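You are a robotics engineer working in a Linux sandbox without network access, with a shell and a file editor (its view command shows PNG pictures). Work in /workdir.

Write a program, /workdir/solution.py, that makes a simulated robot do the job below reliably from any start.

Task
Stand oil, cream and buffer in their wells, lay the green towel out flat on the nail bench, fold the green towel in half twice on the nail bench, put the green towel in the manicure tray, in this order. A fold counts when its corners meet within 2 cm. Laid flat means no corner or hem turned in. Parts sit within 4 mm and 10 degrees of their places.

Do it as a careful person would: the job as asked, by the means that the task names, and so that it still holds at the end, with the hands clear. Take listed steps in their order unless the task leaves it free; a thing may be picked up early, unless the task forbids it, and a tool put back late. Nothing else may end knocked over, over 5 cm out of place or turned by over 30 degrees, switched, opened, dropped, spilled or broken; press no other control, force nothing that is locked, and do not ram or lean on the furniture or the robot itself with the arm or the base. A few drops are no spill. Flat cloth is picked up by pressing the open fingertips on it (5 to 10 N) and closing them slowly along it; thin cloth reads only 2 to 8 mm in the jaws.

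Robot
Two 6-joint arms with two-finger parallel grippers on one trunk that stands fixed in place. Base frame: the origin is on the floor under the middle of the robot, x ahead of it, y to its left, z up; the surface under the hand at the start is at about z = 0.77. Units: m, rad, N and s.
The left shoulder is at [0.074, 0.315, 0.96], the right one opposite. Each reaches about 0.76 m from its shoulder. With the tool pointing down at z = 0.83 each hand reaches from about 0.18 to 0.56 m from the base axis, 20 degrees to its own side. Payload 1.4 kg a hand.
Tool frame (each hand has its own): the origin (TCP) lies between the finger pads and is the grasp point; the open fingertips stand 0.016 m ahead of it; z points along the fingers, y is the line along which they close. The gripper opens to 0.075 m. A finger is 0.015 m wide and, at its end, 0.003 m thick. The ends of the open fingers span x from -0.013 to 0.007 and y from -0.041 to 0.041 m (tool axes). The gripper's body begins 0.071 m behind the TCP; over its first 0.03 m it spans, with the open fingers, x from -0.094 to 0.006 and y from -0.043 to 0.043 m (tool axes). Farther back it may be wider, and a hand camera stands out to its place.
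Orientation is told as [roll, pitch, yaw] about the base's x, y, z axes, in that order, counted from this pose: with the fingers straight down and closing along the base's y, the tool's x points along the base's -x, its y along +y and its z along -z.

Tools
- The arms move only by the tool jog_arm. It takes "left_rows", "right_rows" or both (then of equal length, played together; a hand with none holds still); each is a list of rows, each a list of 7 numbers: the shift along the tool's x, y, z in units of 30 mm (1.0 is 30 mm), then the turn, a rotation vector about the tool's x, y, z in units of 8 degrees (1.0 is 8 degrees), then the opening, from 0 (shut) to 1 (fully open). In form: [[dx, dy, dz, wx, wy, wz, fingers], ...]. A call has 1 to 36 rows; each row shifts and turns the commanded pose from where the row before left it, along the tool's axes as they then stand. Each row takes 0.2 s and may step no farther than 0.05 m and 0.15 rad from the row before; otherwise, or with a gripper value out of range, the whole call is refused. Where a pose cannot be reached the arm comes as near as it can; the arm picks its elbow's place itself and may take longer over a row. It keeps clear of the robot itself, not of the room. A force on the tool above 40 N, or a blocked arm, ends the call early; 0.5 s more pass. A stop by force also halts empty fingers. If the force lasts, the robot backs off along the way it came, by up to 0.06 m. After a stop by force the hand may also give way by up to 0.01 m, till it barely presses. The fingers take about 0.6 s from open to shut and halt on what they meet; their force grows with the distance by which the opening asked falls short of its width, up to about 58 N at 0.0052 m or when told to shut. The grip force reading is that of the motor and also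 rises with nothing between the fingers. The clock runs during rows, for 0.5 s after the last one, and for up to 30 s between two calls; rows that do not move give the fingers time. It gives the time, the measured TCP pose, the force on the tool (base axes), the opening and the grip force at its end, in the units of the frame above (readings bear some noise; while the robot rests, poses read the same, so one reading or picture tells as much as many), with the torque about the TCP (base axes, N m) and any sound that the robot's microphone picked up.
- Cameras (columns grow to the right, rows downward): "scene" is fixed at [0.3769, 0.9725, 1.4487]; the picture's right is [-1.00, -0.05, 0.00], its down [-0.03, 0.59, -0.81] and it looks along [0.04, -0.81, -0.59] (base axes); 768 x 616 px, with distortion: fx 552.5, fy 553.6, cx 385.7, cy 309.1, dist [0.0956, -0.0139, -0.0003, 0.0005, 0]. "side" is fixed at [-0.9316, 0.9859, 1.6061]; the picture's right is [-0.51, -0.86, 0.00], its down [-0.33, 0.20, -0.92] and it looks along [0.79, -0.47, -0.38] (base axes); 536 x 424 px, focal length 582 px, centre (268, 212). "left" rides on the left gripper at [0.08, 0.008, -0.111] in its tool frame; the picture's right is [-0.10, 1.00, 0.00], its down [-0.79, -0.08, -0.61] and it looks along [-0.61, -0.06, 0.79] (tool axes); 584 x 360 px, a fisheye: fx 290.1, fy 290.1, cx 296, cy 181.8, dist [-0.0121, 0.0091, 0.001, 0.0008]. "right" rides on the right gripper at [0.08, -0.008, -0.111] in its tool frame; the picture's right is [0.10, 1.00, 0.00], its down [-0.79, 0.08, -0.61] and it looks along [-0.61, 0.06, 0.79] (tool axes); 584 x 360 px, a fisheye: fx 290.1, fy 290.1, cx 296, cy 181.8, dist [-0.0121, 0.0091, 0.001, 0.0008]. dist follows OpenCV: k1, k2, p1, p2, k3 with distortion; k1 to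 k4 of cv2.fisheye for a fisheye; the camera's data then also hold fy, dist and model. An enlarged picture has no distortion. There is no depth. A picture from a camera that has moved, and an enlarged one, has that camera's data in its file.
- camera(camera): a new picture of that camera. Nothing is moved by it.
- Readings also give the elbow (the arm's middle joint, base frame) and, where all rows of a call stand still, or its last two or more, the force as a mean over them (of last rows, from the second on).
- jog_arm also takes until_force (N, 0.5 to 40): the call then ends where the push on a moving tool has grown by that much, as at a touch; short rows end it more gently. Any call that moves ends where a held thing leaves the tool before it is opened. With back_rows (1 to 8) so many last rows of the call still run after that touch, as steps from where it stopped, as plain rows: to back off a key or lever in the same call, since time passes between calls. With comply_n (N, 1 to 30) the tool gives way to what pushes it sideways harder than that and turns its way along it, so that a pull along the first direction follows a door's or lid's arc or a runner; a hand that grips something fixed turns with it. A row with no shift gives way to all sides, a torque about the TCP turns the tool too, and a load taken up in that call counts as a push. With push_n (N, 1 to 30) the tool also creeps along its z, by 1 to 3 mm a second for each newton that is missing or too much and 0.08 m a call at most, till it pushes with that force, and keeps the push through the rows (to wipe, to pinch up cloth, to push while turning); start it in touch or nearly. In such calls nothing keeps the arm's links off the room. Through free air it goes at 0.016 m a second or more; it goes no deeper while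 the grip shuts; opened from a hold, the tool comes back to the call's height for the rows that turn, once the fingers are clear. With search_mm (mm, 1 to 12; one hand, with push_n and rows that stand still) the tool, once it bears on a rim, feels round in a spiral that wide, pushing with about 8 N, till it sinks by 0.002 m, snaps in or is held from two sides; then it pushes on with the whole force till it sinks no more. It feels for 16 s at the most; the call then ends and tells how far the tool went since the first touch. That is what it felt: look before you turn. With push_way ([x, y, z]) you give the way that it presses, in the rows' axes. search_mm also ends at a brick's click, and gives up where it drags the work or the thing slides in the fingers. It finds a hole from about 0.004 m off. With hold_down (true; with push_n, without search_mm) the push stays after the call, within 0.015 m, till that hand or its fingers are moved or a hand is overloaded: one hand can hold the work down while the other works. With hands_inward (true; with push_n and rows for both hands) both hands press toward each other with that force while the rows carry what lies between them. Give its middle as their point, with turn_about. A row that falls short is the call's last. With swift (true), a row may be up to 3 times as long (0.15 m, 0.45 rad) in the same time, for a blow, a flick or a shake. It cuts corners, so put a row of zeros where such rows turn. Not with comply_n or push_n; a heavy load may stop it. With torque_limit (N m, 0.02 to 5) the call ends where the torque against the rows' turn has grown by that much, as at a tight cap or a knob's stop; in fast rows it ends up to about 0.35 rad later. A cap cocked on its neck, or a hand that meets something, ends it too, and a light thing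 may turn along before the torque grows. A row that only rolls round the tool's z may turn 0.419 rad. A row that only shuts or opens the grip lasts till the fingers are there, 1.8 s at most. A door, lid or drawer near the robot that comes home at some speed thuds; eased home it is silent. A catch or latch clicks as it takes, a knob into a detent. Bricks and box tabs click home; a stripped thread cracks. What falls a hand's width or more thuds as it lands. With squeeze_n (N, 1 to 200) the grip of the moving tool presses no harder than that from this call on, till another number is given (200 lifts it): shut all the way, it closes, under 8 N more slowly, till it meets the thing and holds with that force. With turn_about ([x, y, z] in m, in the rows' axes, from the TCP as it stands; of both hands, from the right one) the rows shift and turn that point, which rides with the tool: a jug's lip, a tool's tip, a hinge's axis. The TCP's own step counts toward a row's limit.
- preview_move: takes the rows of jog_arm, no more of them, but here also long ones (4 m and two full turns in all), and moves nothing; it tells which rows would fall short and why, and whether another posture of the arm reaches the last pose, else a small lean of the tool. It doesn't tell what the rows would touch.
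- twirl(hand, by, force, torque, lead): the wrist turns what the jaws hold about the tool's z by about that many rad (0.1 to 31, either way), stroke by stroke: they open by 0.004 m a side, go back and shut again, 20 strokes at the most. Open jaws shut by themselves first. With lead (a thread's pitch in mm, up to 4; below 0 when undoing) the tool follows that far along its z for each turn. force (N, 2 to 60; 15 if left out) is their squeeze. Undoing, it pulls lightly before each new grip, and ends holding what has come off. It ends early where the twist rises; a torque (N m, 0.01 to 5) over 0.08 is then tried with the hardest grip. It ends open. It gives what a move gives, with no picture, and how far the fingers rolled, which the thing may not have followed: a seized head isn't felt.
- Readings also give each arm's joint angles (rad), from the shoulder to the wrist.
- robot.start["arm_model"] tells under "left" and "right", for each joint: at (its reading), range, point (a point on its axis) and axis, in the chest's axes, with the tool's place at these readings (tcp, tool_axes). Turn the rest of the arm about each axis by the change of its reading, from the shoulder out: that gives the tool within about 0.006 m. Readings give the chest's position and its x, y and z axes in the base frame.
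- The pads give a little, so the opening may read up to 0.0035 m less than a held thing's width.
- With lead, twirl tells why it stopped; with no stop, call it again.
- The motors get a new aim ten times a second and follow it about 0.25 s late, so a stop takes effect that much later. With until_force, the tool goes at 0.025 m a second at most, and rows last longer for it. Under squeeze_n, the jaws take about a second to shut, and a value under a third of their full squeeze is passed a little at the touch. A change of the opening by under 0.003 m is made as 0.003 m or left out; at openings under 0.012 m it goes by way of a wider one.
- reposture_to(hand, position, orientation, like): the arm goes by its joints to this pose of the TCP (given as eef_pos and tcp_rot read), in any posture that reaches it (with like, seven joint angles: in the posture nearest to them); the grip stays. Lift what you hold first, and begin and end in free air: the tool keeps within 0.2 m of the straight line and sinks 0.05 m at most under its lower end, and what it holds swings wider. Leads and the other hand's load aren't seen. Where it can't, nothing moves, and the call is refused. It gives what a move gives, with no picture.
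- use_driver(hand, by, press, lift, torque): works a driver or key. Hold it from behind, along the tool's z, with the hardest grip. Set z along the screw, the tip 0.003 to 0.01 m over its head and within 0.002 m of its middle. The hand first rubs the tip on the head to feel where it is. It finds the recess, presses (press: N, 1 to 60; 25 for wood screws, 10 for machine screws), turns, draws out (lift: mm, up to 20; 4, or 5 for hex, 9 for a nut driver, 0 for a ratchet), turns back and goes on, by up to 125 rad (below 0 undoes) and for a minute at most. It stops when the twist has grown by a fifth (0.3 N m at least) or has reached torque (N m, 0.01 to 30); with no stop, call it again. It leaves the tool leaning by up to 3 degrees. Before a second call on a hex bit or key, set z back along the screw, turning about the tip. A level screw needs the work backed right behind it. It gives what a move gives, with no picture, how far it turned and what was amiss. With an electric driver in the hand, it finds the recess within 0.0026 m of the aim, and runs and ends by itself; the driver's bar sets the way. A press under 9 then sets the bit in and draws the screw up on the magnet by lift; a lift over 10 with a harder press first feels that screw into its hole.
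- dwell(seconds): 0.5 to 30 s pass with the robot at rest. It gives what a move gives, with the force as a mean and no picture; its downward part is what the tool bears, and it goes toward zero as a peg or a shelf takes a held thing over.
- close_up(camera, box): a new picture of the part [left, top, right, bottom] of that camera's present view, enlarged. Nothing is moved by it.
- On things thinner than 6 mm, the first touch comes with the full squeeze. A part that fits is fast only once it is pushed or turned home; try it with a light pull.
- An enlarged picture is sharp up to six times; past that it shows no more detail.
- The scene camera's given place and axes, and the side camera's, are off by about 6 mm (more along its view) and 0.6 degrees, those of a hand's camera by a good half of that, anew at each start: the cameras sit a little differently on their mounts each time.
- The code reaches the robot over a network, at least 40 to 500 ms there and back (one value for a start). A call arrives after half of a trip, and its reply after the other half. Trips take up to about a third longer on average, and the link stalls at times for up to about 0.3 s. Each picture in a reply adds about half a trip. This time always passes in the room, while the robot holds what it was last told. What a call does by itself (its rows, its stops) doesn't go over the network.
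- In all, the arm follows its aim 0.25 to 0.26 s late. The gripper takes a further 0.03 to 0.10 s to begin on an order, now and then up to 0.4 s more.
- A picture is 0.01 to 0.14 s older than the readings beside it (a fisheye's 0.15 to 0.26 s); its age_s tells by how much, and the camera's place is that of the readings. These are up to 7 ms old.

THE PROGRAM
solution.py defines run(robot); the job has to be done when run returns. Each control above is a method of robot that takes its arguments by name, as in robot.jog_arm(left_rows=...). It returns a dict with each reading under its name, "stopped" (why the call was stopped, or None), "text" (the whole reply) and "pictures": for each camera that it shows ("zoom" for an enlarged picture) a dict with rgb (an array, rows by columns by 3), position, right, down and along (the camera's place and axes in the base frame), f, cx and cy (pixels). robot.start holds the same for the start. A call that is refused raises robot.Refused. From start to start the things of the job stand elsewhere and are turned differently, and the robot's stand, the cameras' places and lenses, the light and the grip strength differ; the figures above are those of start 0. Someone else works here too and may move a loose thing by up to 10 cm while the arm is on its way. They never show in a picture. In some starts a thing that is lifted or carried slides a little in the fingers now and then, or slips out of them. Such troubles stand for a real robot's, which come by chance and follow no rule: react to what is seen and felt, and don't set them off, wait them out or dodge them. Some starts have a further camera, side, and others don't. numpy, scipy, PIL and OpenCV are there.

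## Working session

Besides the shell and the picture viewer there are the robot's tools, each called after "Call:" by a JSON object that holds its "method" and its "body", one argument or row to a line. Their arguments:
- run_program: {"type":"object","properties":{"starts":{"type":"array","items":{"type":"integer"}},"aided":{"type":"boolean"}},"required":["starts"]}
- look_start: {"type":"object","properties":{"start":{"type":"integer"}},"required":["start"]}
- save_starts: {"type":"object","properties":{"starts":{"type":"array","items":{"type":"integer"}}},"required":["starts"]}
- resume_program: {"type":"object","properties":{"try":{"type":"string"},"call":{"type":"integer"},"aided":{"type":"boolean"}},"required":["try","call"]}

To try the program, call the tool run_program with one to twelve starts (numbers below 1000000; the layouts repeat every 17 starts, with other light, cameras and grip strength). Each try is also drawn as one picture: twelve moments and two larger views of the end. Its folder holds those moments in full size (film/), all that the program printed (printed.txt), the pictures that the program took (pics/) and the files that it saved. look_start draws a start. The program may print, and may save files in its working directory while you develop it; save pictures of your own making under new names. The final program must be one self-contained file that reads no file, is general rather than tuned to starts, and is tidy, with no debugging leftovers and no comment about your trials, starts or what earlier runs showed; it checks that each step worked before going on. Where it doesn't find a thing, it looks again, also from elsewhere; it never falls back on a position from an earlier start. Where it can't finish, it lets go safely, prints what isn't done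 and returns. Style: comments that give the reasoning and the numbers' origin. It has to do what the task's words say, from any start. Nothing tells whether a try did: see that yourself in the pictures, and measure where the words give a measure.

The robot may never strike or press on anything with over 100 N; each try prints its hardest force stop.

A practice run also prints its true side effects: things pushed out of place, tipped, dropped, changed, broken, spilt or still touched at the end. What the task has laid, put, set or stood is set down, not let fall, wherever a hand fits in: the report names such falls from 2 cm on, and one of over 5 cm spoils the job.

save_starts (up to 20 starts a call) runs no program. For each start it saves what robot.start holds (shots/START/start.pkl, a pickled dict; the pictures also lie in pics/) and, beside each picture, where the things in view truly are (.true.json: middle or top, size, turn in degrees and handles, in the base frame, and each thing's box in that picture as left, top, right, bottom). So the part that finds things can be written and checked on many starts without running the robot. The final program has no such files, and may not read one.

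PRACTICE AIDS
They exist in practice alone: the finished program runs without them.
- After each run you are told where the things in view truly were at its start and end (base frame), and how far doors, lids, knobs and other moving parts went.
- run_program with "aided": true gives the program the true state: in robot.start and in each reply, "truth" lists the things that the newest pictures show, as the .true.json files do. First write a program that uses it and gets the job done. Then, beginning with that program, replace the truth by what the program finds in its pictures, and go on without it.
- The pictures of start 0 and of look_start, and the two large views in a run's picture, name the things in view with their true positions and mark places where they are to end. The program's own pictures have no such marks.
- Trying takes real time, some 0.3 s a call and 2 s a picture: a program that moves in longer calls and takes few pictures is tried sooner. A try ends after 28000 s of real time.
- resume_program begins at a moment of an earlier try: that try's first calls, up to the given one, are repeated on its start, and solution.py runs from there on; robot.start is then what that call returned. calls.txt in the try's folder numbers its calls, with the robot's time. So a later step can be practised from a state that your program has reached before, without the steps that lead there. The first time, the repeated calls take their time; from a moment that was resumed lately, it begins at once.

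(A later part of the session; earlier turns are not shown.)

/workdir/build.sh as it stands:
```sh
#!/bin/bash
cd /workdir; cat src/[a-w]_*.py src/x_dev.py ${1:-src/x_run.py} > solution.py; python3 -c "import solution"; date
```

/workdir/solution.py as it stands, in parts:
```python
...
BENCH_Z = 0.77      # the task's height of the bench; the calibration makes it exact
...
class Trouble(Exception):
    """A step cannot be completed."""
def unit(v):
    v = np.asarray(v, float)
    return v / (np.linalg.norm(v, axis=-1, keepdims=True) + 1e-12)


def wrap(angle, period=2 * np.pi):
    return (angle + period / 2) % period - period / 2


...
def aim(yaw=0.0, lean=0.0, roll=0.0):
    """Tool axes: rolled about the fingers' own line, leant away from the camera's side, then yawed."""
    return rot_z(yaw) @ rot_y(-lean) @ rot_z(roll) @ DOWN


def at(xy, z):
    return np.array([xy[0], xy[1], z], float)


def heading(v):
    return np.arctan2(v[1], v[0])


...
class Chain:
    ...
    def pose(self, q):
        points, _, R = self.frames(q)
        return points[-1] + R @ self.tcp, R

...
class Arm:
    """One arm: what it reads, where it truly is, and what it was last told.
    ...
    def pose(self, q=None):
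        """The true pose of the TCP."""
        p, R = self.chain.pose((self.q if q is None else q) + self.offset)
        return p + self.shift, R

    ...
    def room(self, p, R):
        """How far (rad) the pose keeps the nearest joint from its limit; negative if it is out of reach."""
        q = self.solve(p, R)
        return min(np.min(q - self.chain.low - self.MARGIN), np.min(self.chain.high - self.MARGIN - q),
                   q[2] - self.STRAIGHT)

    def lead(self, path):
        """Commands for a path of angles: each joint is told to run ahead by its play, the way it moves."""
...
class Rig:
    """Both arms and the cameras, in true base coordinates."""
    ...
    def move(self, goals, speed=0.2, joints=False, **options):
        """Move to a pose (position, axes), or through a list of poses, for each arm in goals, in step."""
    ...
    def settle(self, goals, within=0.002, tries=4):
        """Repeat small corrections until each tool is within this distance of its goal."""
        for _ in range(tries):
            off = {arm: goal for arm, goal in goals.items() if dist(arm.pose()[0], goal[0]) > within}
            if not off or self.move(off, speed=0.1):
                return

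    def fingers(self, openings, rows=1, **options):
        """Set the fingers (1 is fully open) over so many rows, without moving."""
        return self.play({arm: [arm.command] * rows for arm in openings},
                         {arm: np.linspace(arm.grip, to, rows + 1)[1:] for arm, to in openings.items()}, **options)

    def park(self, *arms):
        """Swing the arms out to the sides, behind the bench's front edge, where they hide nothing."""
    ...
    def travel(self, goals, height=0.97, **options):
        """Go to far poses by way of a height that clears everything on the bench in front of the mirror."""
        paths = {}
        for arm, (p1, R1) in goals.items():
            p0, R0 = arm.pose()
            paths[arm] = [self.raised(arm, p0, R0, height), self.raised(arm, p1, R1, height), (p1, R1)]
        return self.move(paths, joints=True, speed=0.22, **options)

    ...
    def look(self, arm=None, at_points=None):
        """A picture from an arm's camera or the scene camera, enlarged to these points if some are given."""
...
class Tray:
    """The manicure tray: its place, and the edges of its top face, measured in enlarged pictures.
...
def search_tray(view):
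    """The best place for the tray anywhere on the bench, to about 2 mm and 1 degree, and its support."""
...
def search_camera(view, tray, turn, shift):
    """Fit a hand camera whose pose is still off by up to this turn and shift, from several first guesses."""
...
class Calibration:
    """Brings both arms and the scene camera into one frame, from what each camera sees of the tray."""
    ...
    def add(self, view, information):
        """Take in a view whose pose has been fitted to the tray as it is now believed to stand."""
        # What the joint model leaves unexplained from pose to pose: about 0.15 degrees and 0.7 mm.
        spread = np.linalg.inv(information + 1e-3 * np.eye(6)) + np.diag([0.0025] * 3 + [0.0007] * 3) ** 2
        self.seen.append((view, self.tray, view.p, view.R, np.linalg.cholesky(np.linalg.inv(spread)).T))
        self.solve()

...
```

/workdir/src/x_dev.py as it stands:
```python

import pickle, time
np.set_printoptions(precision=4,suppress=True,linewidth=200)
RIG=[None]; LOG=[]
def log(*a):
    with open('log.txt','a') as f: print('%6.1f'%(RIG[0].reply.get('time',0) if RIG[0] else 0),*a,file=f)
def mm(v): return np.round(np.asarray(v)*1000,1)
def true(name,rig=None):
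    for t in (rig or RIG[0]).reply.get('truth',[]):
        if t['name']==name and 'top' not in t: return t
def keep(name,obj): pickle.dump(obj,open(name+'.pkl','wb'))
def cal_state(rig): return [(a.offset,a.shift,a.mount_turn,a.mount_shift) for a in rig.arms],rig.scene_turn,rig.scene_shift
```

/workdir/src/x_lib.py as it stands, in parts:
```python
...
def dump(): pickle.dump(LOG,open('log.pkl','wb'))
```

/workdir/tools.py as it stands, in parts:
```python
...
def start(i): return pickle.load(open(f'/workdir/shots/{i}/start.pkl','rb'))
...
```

View /workdir/v/g.png

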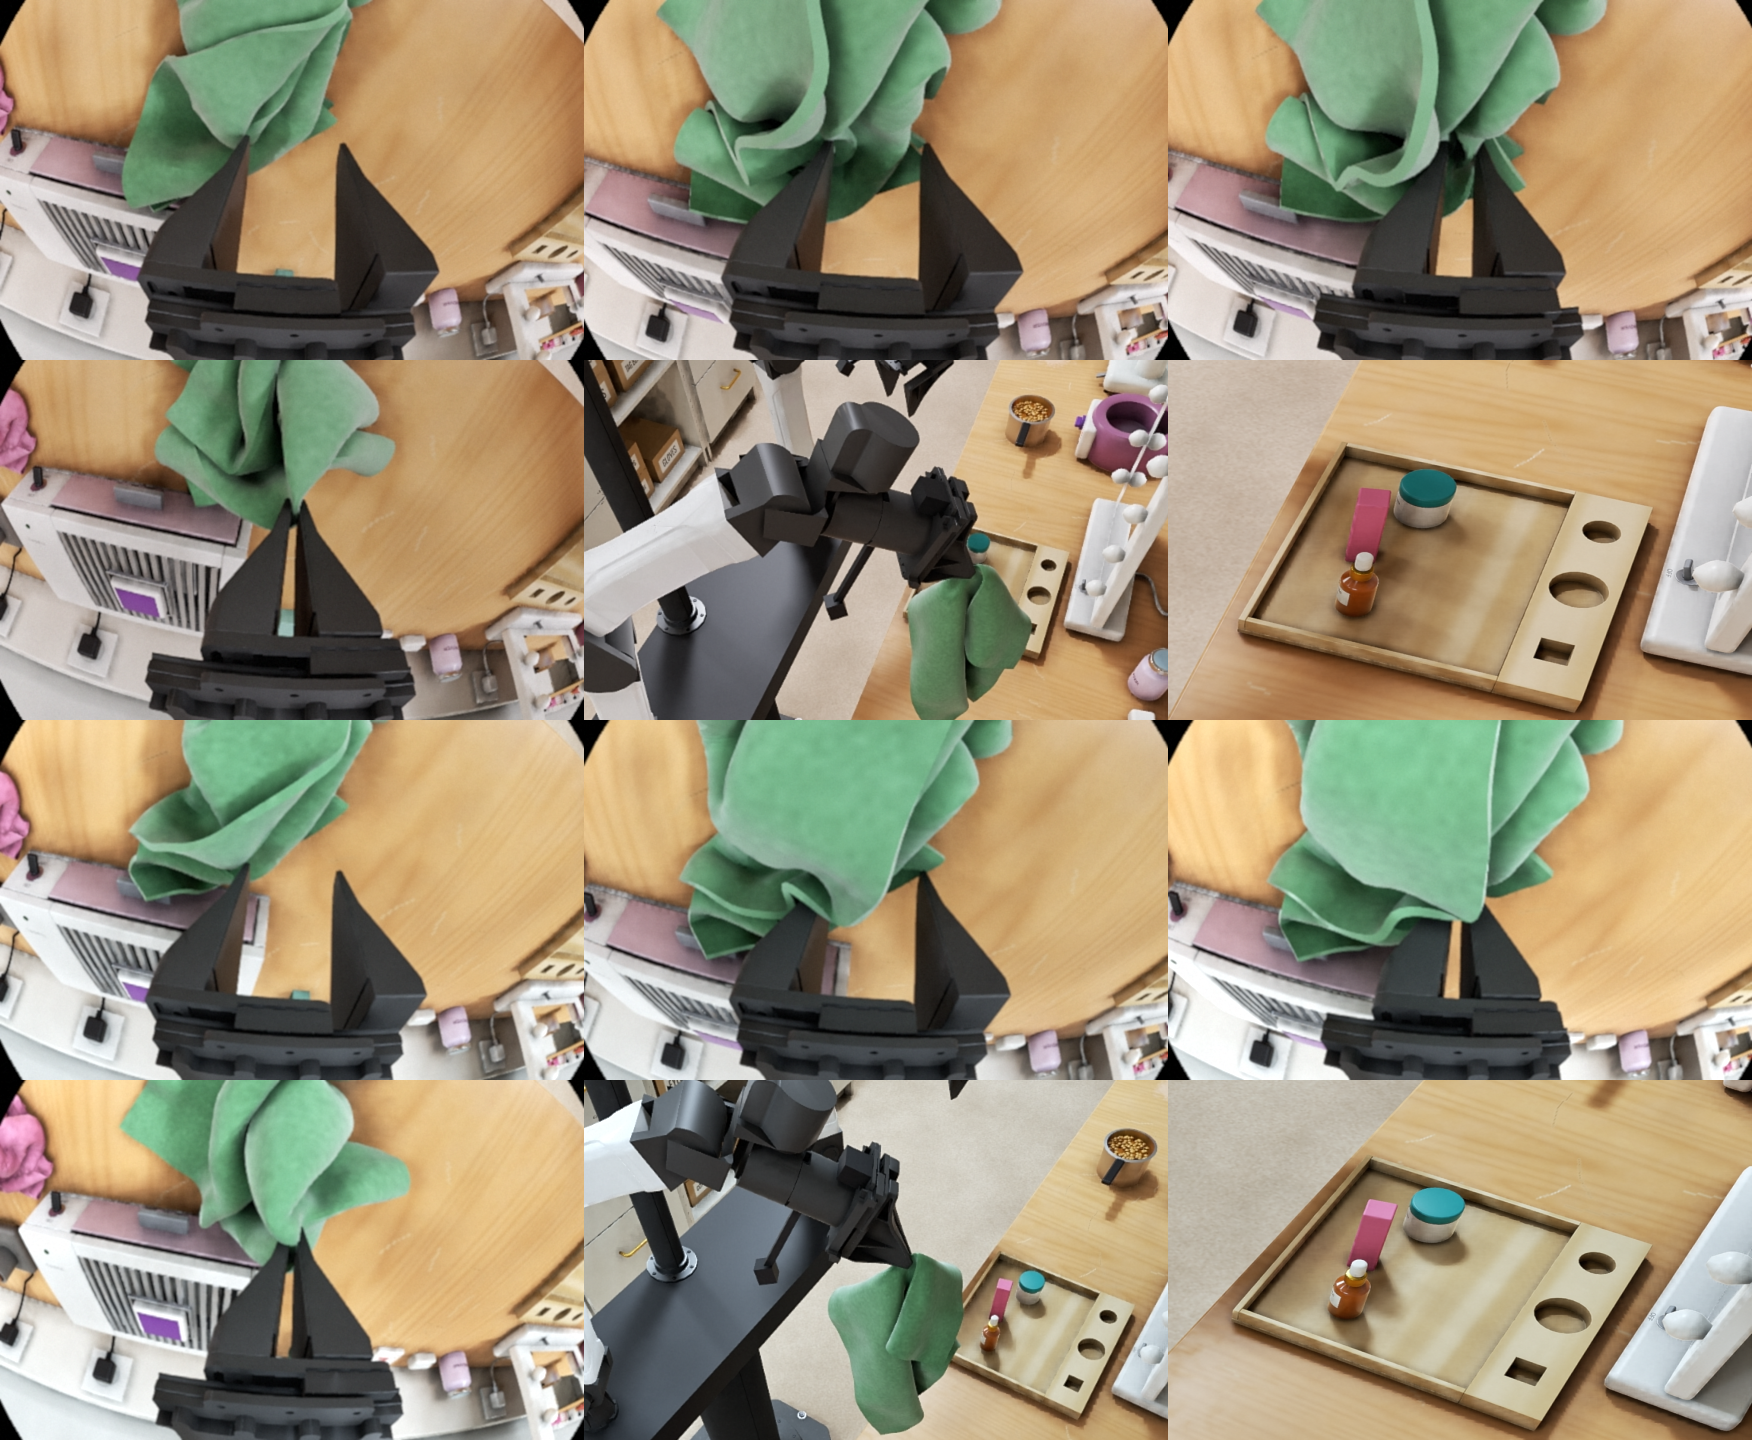

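```bash
cd /workdir
cat >> src/x_dev.py <<'EOF'
T0=time.time()
def log(*a):
    with open('log.txt','a') as f: print('%6.1f %4d'%(RIG[0].reply.get('time',0) if RIG[0] else 0,time.time()-T0),*a,file=f)
import os
def dev_calibrate(rig):
    """calibrate, or take it from the cache of this very start (development only)"""
    L,R=rig.arms
    key='/workdir/cache/%s.pkl'%('_'.join('%.4f'%v for v in rig.robot.start['pictures']['scene']['position']))
    if os.path.exists(key):
        st,tp,ty=pickle.load(open(key,'rb'))
        for a,s in zip(rig.arms,st[0]): a.offset,a.shift,a.mount_turn,a.mount_shift=s
        rig.scene_turn,rig.scene_shift=st[1:]; log('cached'); return Tray(tp[:2],ty)
    rig.park()
    v=rig.look(); tray,s=search_tray(v)
    cal=Calibration(rig,tray)
    v=rig.look(None,tray.box(0.02,0.09)); n,info=search_camera(v,tray,0.015,0.01); cal.add(v,info)
    x,y=tray.p[:2]; d=np.radians
    poses=[(L,(-0.04,0,0.97),0,12),(L,(-0.04,-0.07,0.96),45,15),(L,(-0.08,-0.28,0.95),5,15),
      (R,(-0.03,-0.2,0.96),50,15),(R,(0.0,-0.22,0.93),15,30),(R,(-0.08,-0.3,0.95),75,10)]
    last=None
    for arm,(dx,dy,z),yaw,lean in poses:
        p=np.array([x+dx,y+dy,z])
        for more in range(0,40,3):
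            Rt=aim(d(yaw),d(lean+more))
            if arm.room(p,Rt)>0: break
        else: log('skip'); continue
        if last and last is not arm: rig.park(last)
        rig.travel({arm:(p,Rt)},rest=2)
        v=rig.look(arm)
        n,info=search_camera(v,cal.tray,*((0.2,0.03) if last is not arm else (0.06,0.012))); last=arm
        cal.add(v,info)
    log('  worst',cal.worst.round(1))
    # development: put the frame's origin on the true tray, so that true positions can be used
    T=true('manicure tray')
    if T:
        e=at(np.array(T['centre'][:2])-cal.tray.p[:2],0)
        for a in rig.arms: a.shift=a.shift+e
        rig.scene_shift=rig.scene_shift+e; cal.tray=Tray(T['centre'][:2],cal.tray.yaw)
    st=(cal_state(rig),cal.tray.p,cal.tray.yaw); keep('cal',st)
    try: pickle.dump(st,open(key,'wb'))
    except Exception as e: log('no cache',e)
    return cal.tray
def corners(rig=None): return np.array(true('green towel',rig)['own_corners'])
def tw(): t=true('green towel'); return str(t['own_corners'])+' open %.2f'%t['lies_open']
def snap(rig,tag,arm=None,pts=None):
    v=rig.look(arm,pts)
    t=true('green towel')
    LOG.append(dict(tag=tag,cam=arm.name if arm else 'scene',pic=v.picture,p=v.p,R=v.R,towel=t,poses=[a.pose() for a in rig.arms]))
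    pickle.dump(LOG[-1],open('s%02d_%s.pkl'%(len(LOG),tag),'wb')); return v
EOF
mkdir -p cache; chmod 777 cache
cat > src/x_run.py <<'EOF'
D=np.radians
def orient(arm,p,yaw=None,lean0=0,maxlean=90):
    """least lean that reaches p; yaw None: radial"""
    rad=heading(p-arm.chain.base)
    ys=[rad] if yaw is None else [rad+wrap(yaw-rad,np.pi)+np.sign(-wrap(yaw-rad,np.pi))*D(k) for k in range(0,90,10)]
    for y in ys:
        for l in range(int(lean0),maxlean+1,2):
            if arm.room(p,aim(y,D(l)))>0.03 and (p[2]>0.85 or arm.room(p+[0,0,0.05],aim(y,D(l)))>0): return aim(y,D(l))
    raise Trouble('reach %s %s'%(arm.name,p))
def tipz(R): return max(-(R@[x,0,0.016])[2] for x in(-0.004,0.003))
def pinch(rig,goals,opening=0.5,press=0.008,tag=None):
    G={}
    for arm,(xy,yaw) in goals.items():
        R=orient(arm,at(xy,0.785),yaw,0,42); G[arm]=(at(np.array(xy)-0.016*R[:2,2],BENCH_Z+tipz(R)),R)
        arm.grip=opening
    up={a:(p+[0,0,0.05],R) for a,(p,R) in G.items()}
    rig.travel(up,height=0.9)
    rig.move({a:(p+[0,0,0.012],R) for a,(p,R) in G.items()},speed=0.1)
    rig.settle({a:(p+[0,0,0.012],R) for a,(p,R) in G.items()},0.003,2)
    rig.move({a:(p-[0,0,press-0.004],R) for a,(p,R) in G.items()},speed=0.06,free=False)
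    for a in G: log(' press',a.name,mm(a.pose()[0]-G[a][0]),a.force,'lean %.0f'%np.degrees(np.arccos(-G[a][1][2,2])))
    if tag:
        for a in G: snap(rig,tag+'pre',a)
    while rig.fingers({a:0 for a in G},rows=6): pass
    if tag:
        for a in G: snap(rig,tag+'shut',a)
    rig.move(up,speed=0.1)
    log(' pinched',[(a.name,a.gap) for a in G],tw())
    return G
def hang(rig,arm,p):
    p0,R0=arm.pose(); mid=at(p0,1.0)
    rig.move({arm:[(mid,orient(arm,mid,None,20)),(p,orient(arm,p))]},speed=0.2,joints=True,rest=4); log(' hang',arm.gap,tw())
def release(rig,*arms):
    rig.fingers({a:0.5 for a in arms},rows=3); 
    rig.move({a:(a.pose()[0]+[0,0,0.06],a.pose()[1]) for a in arms}); rig.park(*arms)
def draglay(rig,arm,end):
    p0,R0=arm.pose(); low=corners()[:,2].min(); p1=p0-[0,0,low-0.775]; e=at(end,0.795)
    pts=[p1+(e-p1)*t for t in(0,0.25,0.5,0.75,1)]
    rig.move({arm:[(p,orient(arm,p,None,l)) for p,l in zip(pts,(60,50,40,25,10))]},speed=0.15); release(rig,arm); log(' laid',tw())
def run(robot):
    rig=RIG[0]=Rig(robot); L,R=rig.arms
    bench=[t for t in robot.start['truth'] if t['name']=='nail bench'][0]['top']; fx=bench[0]-0.215
    tray=dev_calibrate(rig); yc=(tray.p[1]-0.14+bench[1]-0.26)/2
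    box=np.array([[fx+a,yc+b,0.77] for a in(-0.03,0.45) for b in(-0.3,0.28)])
    rig.park(L)
    mid=np.array(true('green towel')['centre'])
    pinch(rig,{R:(mid[:2]-[0.02,0],None)},0.7,-0.005)
    hang(rig,R,np.array([fx+0.15,yc+0.12,1.18])); low=np.argmin(corners()[:,2])
    draglay(rig,R,(fx+0.15,yc-0.2)); snap(rig,'lay1',None,box)
    c=corners(); mid=np.array(true('green towel')['centre']); d=unit(mid[:2]-c[low,:2])
    pinch(rig,{L:(c[low,:2]+0.025*d,heading(d)+np.pi/2)},0.5,tag='c1')
    P=np.array([fx+0.15,yc-0.15,1.22]); hang(rig,L,np.array([fx+0.15,yc+0.05,1.22]))
    snap(rig,'hang1',None,np.array([[fx+0.15+a,yc+0.05+b,z] for a in(-.2,.2) for b in(-.1,.1) for z in(0.8,1.25)]))
    snap(rig,'hang1h',L)
    rig.travel({R:(np.array([0.25,yc-0.2,1.05]),aim(D(50),D(45)))}); snap(rig,'hang1r',R); rig.park(R)
    rig.move({L:(P,orient(L,P))},rest=3)
    draglay(rig,L,(fx+0.17,yc+0.2)); snap(rig,'lay2',None,box)
    c=corners(); a=c[low,:2]; b=c[(low+2)%4,:2]; d=unit(b-a)
    pinch(rig,{L:(a+0.025*d,heading(d)),R:(b-0.025*d,heading(d))},0.5,tag='c2')
    w=0.185; x=fx+0.25
    rig.move({L:(np.array([x,yc+w,1.06]),aim(D(-20),D(45))),R:(np.array([x,yc-w,1.06]),aim(D(20),D(45)))},rest=4); log('tent',L.force,R.force,tw())
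    snap(rig,'tent',None,np.array([[x+a,yc+b,z] for a in(-.2,.2) for b in(-.2,.2) for z in(0.8,1.1)])); snap(rig,'tentL',L)
    rig.move({a:[(np.array([x,yc+a.side*w,0.98]),aim(D(-20*a.side),D(40))),(np.array([fx+0.04,yc+a.side*w,0.795]),aim(D(-20*a.side),D(5)))] for a in rig.arms},speed=0.15)
    release(rig,L,R); log('tri',tw()); snap(rig,'tri',None,box)
EOF
./build.sh
```

```text
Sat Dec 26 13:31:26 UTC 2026
```

Call:
{"method": "run_program", "body": {
  "starts": [2,4,7,8,12,15],
  "aided": true
}}

```text
start 2: the program ran to its end; ended at 163 s after 67 calls; force stops 0; side effects: none; picture: runs/007_start2/film.png
truly, at the start (base frame, m): manicure tray middle [0.467, 0.395, 0.781], turned -90.0 degrees; cuticle oil middle [0.407, 0.32, 0.817], turned -80.0 degrees; hand cream middle [0.422, 0.465, 0.799], turned -105.0 degrees; nail buffer middle [0.392, 0.39, 0.821], turned -78.0 degrees; green towel middle [0.424, -0.235, 0.8], its own corners [[0.449, -0.172, 0.773], [0.315, -0.236, 0.773], [0.334, -0.213, 0.816], [0.54, -0.27, 0.845]], 21% lying open; nail bench top [0.522, 0.065, 0.77], turned -90.0 degrees; manicure tray top [0.437, 0.395, 0.776], turned -90.0 degrees
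truly, at the end (base frame, m): manicure tray middle [0.467, 0.395, 0.781], turned -90.0 degrees; cuticle oil middle [0.407, 0.32, 0.817], turned -80.0 degrees; hand cream middle [0.422, 0.465, 0.799], turned -105.0 degrees; nail buffer middle [0.392, 0.39, 0.821], turned -78.0 degrees; green towel middle [0.427, 0.074, 0.783], its own corners [[0.461, 0.165, 0.774], [0.361, -0.132, 0.773], [0.473, -0.054, 0.773], [0.348, 0.253, 0.786]], 48% lying open; nail bench top [0.522, 0.065, 0.77], turned -90.0 degrees; manicure tray top [0.437, 0.395, 0.776], turned -90.0 degrees; pink t-shirt middle [0.458, -0.559, 0.803], its own corners (two of the hem, then the upper outer ends) [[0.45, -0.479, 0.771], [0.46, -0.551, 0.771], [0.359, -0.607, 0.771], [0.531, -0.503, 0.771]], the middle of its top edge [0.434, -0.644, 0.775], 20% lying open; blank swatch middle [0.402, -0.785, 0.777], turned -90.0 degrees; dust extractor switch middle [0.531, -0.44, 0.799], turned to -18.0 degrees (shut -18.0, open 18.0)
truly, parts that move: dust extractor switch turns from -18 (shut) to 18 (open) degrees: -18 at the start, -18 to -18 on the way, -18 at the end; make-up mirror switch turns from -18 (shut) to 18 (open) degrees: -18 at the start, -18 to -18 on the way, -18 at the end; dust extractor drawer slides from 0 (shut) to 160 (open) mm: -0 at the start, -0 to -0 on the way, -0 at the end; nail cupboard right door turns from 0 (shut) to 100 (open) degrees: 0 at the start, 0 to 0 on the way, 0 at the end

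start 4: the program crashed; ended at 72 s after 28 calls; force stops 0; side effects: none; picture: runs/007_start4/film.png
truly, at the start (base frame, m): manicure tray middle [0.468, 0.244, 0.781], turned -87.0 degrees; cuticle oil middle [0.411, 0.166, 0.817], turned -77.0 degrees; hand cream middle [0.419, 0.312, 0.799], turned -102.0 degrees; nail buffer middle [0.393, 0.236, 0.821], turned -75.0 degrees; green towel middle [0.393, -0.366, 0.794], its own corners [[0.399, -0.297, 0.773], [0.266, -0.38, 0.754], [0.297, -0.379, 0.824], [0.542, -0.332, 0.798]], 25% lying open; nail bench top [0.522, -0.085, 0.77], turned -90.0 degrees; manicure tray top [0.438, 0.243, 0.776], turned -87.0 degrees
truly, at the end (base frame, m): manicure tray middle [0.468, 0.244, 0.781], turned -87.0 degrees; cuticle oil middle [0.411, 0.166, 0.817], turned -77.0 degrees; hand cream middle [0.419, 0.312, 0.799], turned -102.0 degrees; nail buffer middle [0.393, 0.236, 0.821], turned -75.0 degrees; green towel middle [0.493, -0.279, 0.793], its own corners [[0.492, -0.233, 0.773], [0.484, -0.223, 0.774], [0.406, -0.348, 0.786], [0.52, -0.116, 0.773]], 26% lying open; nail bench top [0.522, -0.085, 0.77], turned -90.0 degrees; manicure tray top [0.438, 0.243, 0.776], turned -87.0 degrees; wax pot middle [0.432, 0.69, 0.804], turned -90.0 degrees; pink t-shirt middle [0.458, -0.709, 0.803], its own corners (two of the hem, then the upper outer ends) [[0.45, -0.629, 0.771], [0.46, -0.701, 0.771], [0.359, -0.757, 0.771], [0.531, -0.653, 0.771]], the middle of its top edge [0.434, -0.794, 0.775], 20% lying open; dust extractor switch middle [0.531, -0.59, 0.799], turned to -18.0 degrees (shut -18.0, open 18.0)
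truly, parts that move: dust extractor switch turns from -18 (shut) to 18 (open) degrees: -18 at the start, -18 to -18 on the way, -18 at the end; make-up mirror switch turns from -18 (shut) to 18 (open) degrees: -18 at the start, -18 to -18 on the way, -18 at the end; dust extractor drawer slides from 0 (shut) to 160 (open) mm: -0 at the start, -0 to -0 on the way, -0 at the end
Traceback (most recent call last):
  File "solution.py", line 782, in run
    pinch(rig,{L:(c[low,:2]+0.025*d,heading(d)+np.pi/2)},0.5,tag='c1')
    ~~~~~^^^^^^^^^^^^^^^^^^^^^^^^^^^^^^^^^^^^^^^^^^^^^^^^^^^^^^^^^^^^^
  File "solution.py", line 745, in pinch
    R=orient(arm,at(xy,0.785),yaw,0,42); G[arm]=(at(np.array(xy)-0.016*R[:2,2],BENCH_Z+tipz(R)),R)
  File "solution.py", line 740, in orient
    raise Trouble('reach %s %s'%(arm.name,p))
<run_path>.Trouble: reach left [ 0.488  -0.2477  0.785 ]

start 7: the program ran to its end; ended at 146 s after 70 calls; force stops 0; side effects: none; picture: runs/007_start7/film.png
truly, at the start (base frame, m): manicure tray middle [0.462, 0.329, 0.781], turned -92.0 degrees; cuticle oil middle [0.4, 0.256, 0.817], turned -82.0 degrees; hand cream middle [0.419, 0.4, 0.799], turned -107.0 degrees; nail buffer middle [0.387, 0.326, 0.821], turned -80.0 degrees; green towel middle [0.423, -0.261, 0.799], its own corners [[0.449, -0.194, 0.773], [0.315, -0.265, 0.773], [0.326, -0.246, 0.809], [0.536, -0.311, 0.837]], 21% lying open; nail bench top [0.522, 0.015, 0.77], turned -90.0 degrees; manicure tray top [0.432, 0.33, 0.776], turned -92.0 degrees; wax pot middle [0.432, 0.79, 0.804], turned -90.0 degrees; make-up mirror middle [0.682, 0.455, 0.995], turned -90.0 degrees
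truly, at the end (base frame, m): manicure tray middle [0.462, 0.329, 0.781], turned -92.0 degrees; cuticle oil middle [0.4, 0.256, 0.817], turned -82.0 degrees; hand cream middle [0.419, 0.4, 0.799], turned -107.0 degrees; nail buffer middle [0.387, 0.326, 0.821], turned -80.0 degrees; green towel middle [0.513, 0.088, 0.785], its own corners [[0.324, 0.151, 0.782], [0.468, 0.095, 0.775], [0.531, -0.121, 0.791], [0.538, 0.188, 0.786]], 42% lying open; nail bench top [0.522, 0.015, 0.77], turned -90.0 degrees; manicure tray top [0.432, 0.33, 0.776], turned -92.0 degrees; pink t-shirt middle [0.458, -0.609, 0.803], its own corners (two of the hem, then the upper outer ends) [[0.45, -0.529, 0.771], [0.46, -0.601, 0.771], [0.359, -0.657, 0.771], [0.531, -0.553, 0.771]], the middle of its top edge [0.434, -0.694, 0.775], 20% lying open; dust extractor switch middle [0.531, -0.49, 0.799], turned to -18.0 degrees (shut -18.0, open 18.0); blank swatch middle [0.402, -0.835, 0.777], turned -90.0 degrees; wax pot middle [0.432, 0.79, 0.804], turned -90.0 degrees
truly, parts that move: dust extractor switch turns from -18 (shut) to 18 (open) degrees: -18 at the start, -18 to -18 on the way, -18 at the end; make-up mirror switch turns from -18 (shut) to 18 (open) degrees: -18 at the start, -18 to -18 on the way, -18 at the end; dust extractor drawer slides from 0 (shut) to 160 (open) mm: -0 at the start, -0 to -0 on the way, -0 at the end; nail cupboard right door turns from 0 (shut) to 100 (open) degrees: 0 at the start, 0 to 0 on the way, 0 at the end

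start 8: the program ran to its end; ended at 156 s after 69 calls; force stops 0; side effects: none; picture: runs/007_start8/film.png
truly, at the start (base frame, m): manicure tray middle [0.462, 0.344, 0.781], turned 88.0 degrees; cuticle oil middle [0.524, 0.417, 0.817], turned 98.0 degrees; hand cream middle [0.505, 0.272, 0.799], turned 73.0 degrees; nail buffer middle [0.537, 0.346, 0.821], turned 100.0 degrees; green towel middle [0.422, -0.375, 0.795], its own corners [[0.463, -0.313, 0.773], [0.317, -0.35, 0.773], [0.337, -0.325, 0.809], [0.53, -0.469, 0.796]], 23% lying open; nail bench top [0.522, -0.035, 0.77], turned -90.0 degrees; manicure tray top [0.492, 0.343, 0.776], turned 88.0 degrees; wax pot middle [0.432, 0.74, 0.804], turned -90.0 degrees; make-up mirror middle [0.682, 0.405, 0.995], turned -90.0 degrees
truly, at the end (base frame, m): manicure tray middle [0.462, 0.344, 0.781], turned 88.0 degrees; cuticle oil middle [0.524, 0.417, 0.817], turned 98.0 degrees; hand cream middle [0.505, 0.272, 0.799], turned 73.0 degrees; nail buffer middle [0.537, 0.346, 0.821], turned 100.0 degrees; green towel middle [0.43, -0.058, 0.777], its own corners [[0.329, 0.161, 0.778], [0.301, -0.124, 0.776], [0.517, -0.175, 0.773], [0.59, 0.094, 0.783]], 74% lying open; nail bench top [0.522, -0.035, 0.77], turned -90.0 degrees; manicure tray top [0.492, 0.343, 0.776], turned 88.0 degrees; pink t-shirt middle [0.459, -0.659, 0.803], its own corners (two of the hem, then the upper outer ends) [[0.45, -0.579, 0.771], [0.46, -0.651, 0.771], [0.359, -0.707, 0.771], [0.531, -0.603, 0.771]], the middle of its top edge [0.434, -0.744, 0.775], 20% lying open; wax pot middle [0.432, 0.74, 0.804], turned -90.0 degrees; dust extractor switch middle [0.531, -0.54, 0.799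], turned to -18.0 degrees (shut -18.0, open 18.0)
truly, parts that move: dust extractor switch turns from -18 (shut) to 18 (open) degrees: -18 at the start, -18 to -18 on the way, -18 at the end; make-up mirror switch turns from -18 (shut) to 18 (open) degrees: -18 at the start, -18 to -18 on the way, -18 at the end; dust extractor drawer slides from 0 (shut) to 160 (open) mm: -0 at the start, -0 to -0 on the way, -0 at the end; nail drill switch slides from 0 (shut) to 12 (open) mm: -0 at the start, -0 to -0 on the way, -0 at the end; nail cupboard right door turns from 0 (shut) to 100 (open) degrees: 0 at the start, 0 to 0 on the way, 0 at the end

start 12: the program ran to its end; ended at 167 s after 69 calls; force stops 0; side effects: none; picture: runs/007_start12/film.png
truly, at the start (base frame, m): manicure tray middle [0.517, 0.395, 0.781], turned -90.0 degrees; cuticle oil middle [0.457, 0.32, 0.817], turned -80.0 degrees; hand cream middle [0.472, 0.465, 0.799], turned -105.0 degrees; nail buffer middle [0.442, 0.39, 0.821], turned -78.0 degrees; green towel middle [0.471, -0.302, 0.796], its own corners [[0.513, -0.245, 0.773], [0.363, -0.262, 0.773], [0.385, -0.25, 0.81], [0.585, -0.409, 0.791]], 24% lying open; nail bench top [0.572, 0.065, 0.77], turned -90.0 degrees; manicure tray top [0.487, 0.395, 0.776], turned -90.0 degrees
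truly, at the end (base frame, m): manicure tray middle [0.517, 0.395, 0.781], turned -90.0 degrees; cuticle oil middle [0.457, 0.32, 0.817], turned -80.0 degrees; hand cream middle [0.472, 0.465, 0.799], turned -105.0 degrees; nail buffer middle [0.442, 0.39, 0.821], turned -78.0 degrees; green towel middle [0.545, 0.168, 0.785], its own corners [[0.365, 0.233, 0.773], [0.505, 0.153, 0.773], [0.61, -0.039, 0.773], [0.51, 0.27, 0.799]], 41% lying open; nail bench top [0.572, 0.065, 0.77], turned -90.0 degrees; manicure tray top [0.487, 0.395, 0.776], turned -90.0 degrees; pink t-shirt middle [0.509, -0.559, 0.803], its own corners (two of the hem, then the upper outer ends) [[0.5, -0.479, 0.771], [0.51, -0.551, 0.771], [0.409, -0.607, 0.771], [0.581, -0.503, 0.771]], the middle of its top edge [0.484, -0.644, 0.775], 20% lying open; blank swatch middle [0.452, -0.785, 0.777], turned -90.0 degrees
truly, parts that move: dust extractor switch turns from -18 (shut) to 18 (open) degrees: -18 at the start, -18 to -18 on the way, -18 at the end; make-up mirror switch turns from -18 (shut) to 18 (open) degrees: -18 at the start, -18 to -18 on the way, -18 at the end; dust extractor drawer slides from 0 (shut) to 160 (open) mm: -0 at the start, -0 to -0 on the way, -0 at the end; nail drill switch slides from 0 (shut) to 12 (open) mm: -0 at the start, -0 to -0 on the way, -0 at the end; nail cupboard right door turns from 0 (shut) to 100 (open) degrees: 0 at the start, 0 to 0 on the way, 0 at the end

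start 15: the program crashed; ended at 121 s after 46 calls; force stops 0; side effects: none; picture: runs/007_start15/film.png
truly, at the start (base frame, m): manicure tray middle [0.417, 0.245, 0.781], turned -90.0 degrees; cuticle oil middle [0.357, 0.17, 0.817], turned -80.0 degrees; hand cream middle [0.372, 0.315, 0.799], turned -105.0 degrees; nail buffer middle [0.342, 0.24, 0.821], turned -78.0 degrees; green towel middle [0.338, -0.339, 0.791], its own corners [[0.372, -0.274, 0.773], [0.219, -0.296, 0.754], [0.246, -0.302, 0.824], [0.485, -0.414, 0.792]], 27% lying open; nail bench top [0.472, -0.085, 0.77], turned -90.0 degrees; manicure tray top [0.387, 0.245, 0.776], turned -90.0 degrees; wax pot middle [0.382, 0.69, 0.804], turned -90.0 degrees; make-up mirror middle [0.632, 0.355, 0.995], turned -90.0 degrees; make-up mirror switch middle [0.593, 0.265, 0.811], turned to -18.0 degrees (shut -18.0, open 18.0); wax heater dial middle [0.501, 0.757, 0.81], turned to 0.0 degrees (shut 0.0, open 180.0)
truly, at the end (base frame, m): manicure tray middle [0.392, 0.229, 0.781], turned -86.0 degrees; cuticle oil middle [0.338, 0.152, 0.817], turned -76.0 degrees; hand cream middle [0.346, 0.299, 0.799], turned -103.0 degrees; nail buffer middle [0.32, 0.222, 0.821], turned -75.0 degrees; green towel middle [0.435, -0.262, 0.79], its own corners [[0.465, -0.226, 0.773], [0.355, -0.169, 0.78], [0.34, -0.326, 0.773], [0.51, -0.108, 0.773]], 29% lying open; nail bench top [0.472, -0.085, 0.77], turned -90.0 degrees; manicure tray top [0.362, 0.227, 0.776], turned -86.0 degrees; pink t-shirt middle [0.408, -0.709, 0.803], its own corners (two of the hem, then the upper outer ends) [[0.4, -0.629, 0.771], [0.41, -0.701, 0.771], [0.309, -0.757, 0.771], [0.481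, -0.653, 0.771]], the middle of its top edge [0.384, -0.794, 0.775], 20% lying open; dust extractor switch middle [0.481, -0.59, 0.799], turned to -18.0 degrees (shut -18.0, open 18.0); nail polish bottle middle [0.814, -0.281, 1.227], turned -71.0 degrees; nail polish bottle middle [0.811, -0.193, 1.227], turned -68.0 degrees; nail polish bottle middle [0.815, -0.325, 1.227], turned -127.0 degrees; nail polish bottle middle [0.819, -0.238, 1.227], turned -55.0 degrees; nail polish bottle middle [0.811, -0.37, 1.227], turned -61.0 degrees; worn gel swatch middle [0.592, -0.455, 0.847], turned -90.0 degrees; dust extractor drawer middle [0.561, -0.455, 0.789], slid to -0.0 (shut 0.0, open 0.16)
truly, parts that move: make-up mirror switch turns from -18 (shut) to 18 (open) degrees: -18 at the start, -18 to -18 on the way, -18 at the end; wax heater dial turns from 0 (shut) to 180 (open) degrees: 0 at the start, 0 to 0 on the way, 0 at the end; dust extractor switch turns from -18 (shut) to 18 (open) degrees: -18 at the start, -18 to -18 on the way, -18 at the end; dust extractor drawer slides from 0 (shut) to 160 (open) mm: -0 at the start, -0 to -0 on the way, -0 at the end
Traceback (most recent call last):
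  File "solution.py", line 788, in run
    draglay(rig,L,(fx+0.17,yc+0.2)); snap(rig,'lay2',None,box)
    ~~~~~~~^^^^^^^^^^^^^^^^^^^^^^^^
  File "solution.py", line 770, in draglay
    rig.move({arm:[(p,orient(arm,p,None,l)) for p,l in zip(pts,(60,50,40,25,10))]},speed=0.15); release(rig,arm); log(' laid',tw())
                      ~~~~~~^^^^^^^^^^^^^^
  File "solution.py", line 740, in orient
    raise Trouble('reach %s %s'%(arm.name,p))
<run_path>.Trouble: reach left [ 0.4084 -0.266   1.2324]
```

```bash
cd /workdir && ls && ls runs cache 2>/dev/null && wc -l src/* && cat build.sh
```

```text
an1.py
an2.py
an3.py
an4.py
build.sh
cache
fit1.pkl
pics
runs
shots
solution.py
src
start0
tools.py
v
cache:
0.4917_-0.5036_1.7422.pkl
0.5392_-0.6199_1.6832.pkl
0.5745_-0.7069_1.6449.pkl
0.5924_-0.4829_1.7253.pkl
0.6834_-0.6821_1.5633.pkl
0.7184_-0.6467_1.5266.pkl

runs:
002_start0
004_start0
004_start2
004_start4
004_start8
005_start4
005_start8
006_start10
006_start7
007_start12
007_start15
007_start2
007_start4
007_start7
007_start8
   71 src/a_head.py
  134 src/b_arm.py
  173 src/c_rig.py
   97 src/d_view.py
  150 src/e_tray.py
   45 src/f_cal.py
   20 src/x_arm.py
   61 src/x_dev.py
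   52 src/x_lib.py
   64 src/x_run.py
   77 src/x_vis.py
  944 total
#!/bin/bash
cd /workdir; cat src/[a-w]_*.py src/x_dev.py ${1:-src/x_run.py} > solution.py; python3 -c "import solution"; date
```

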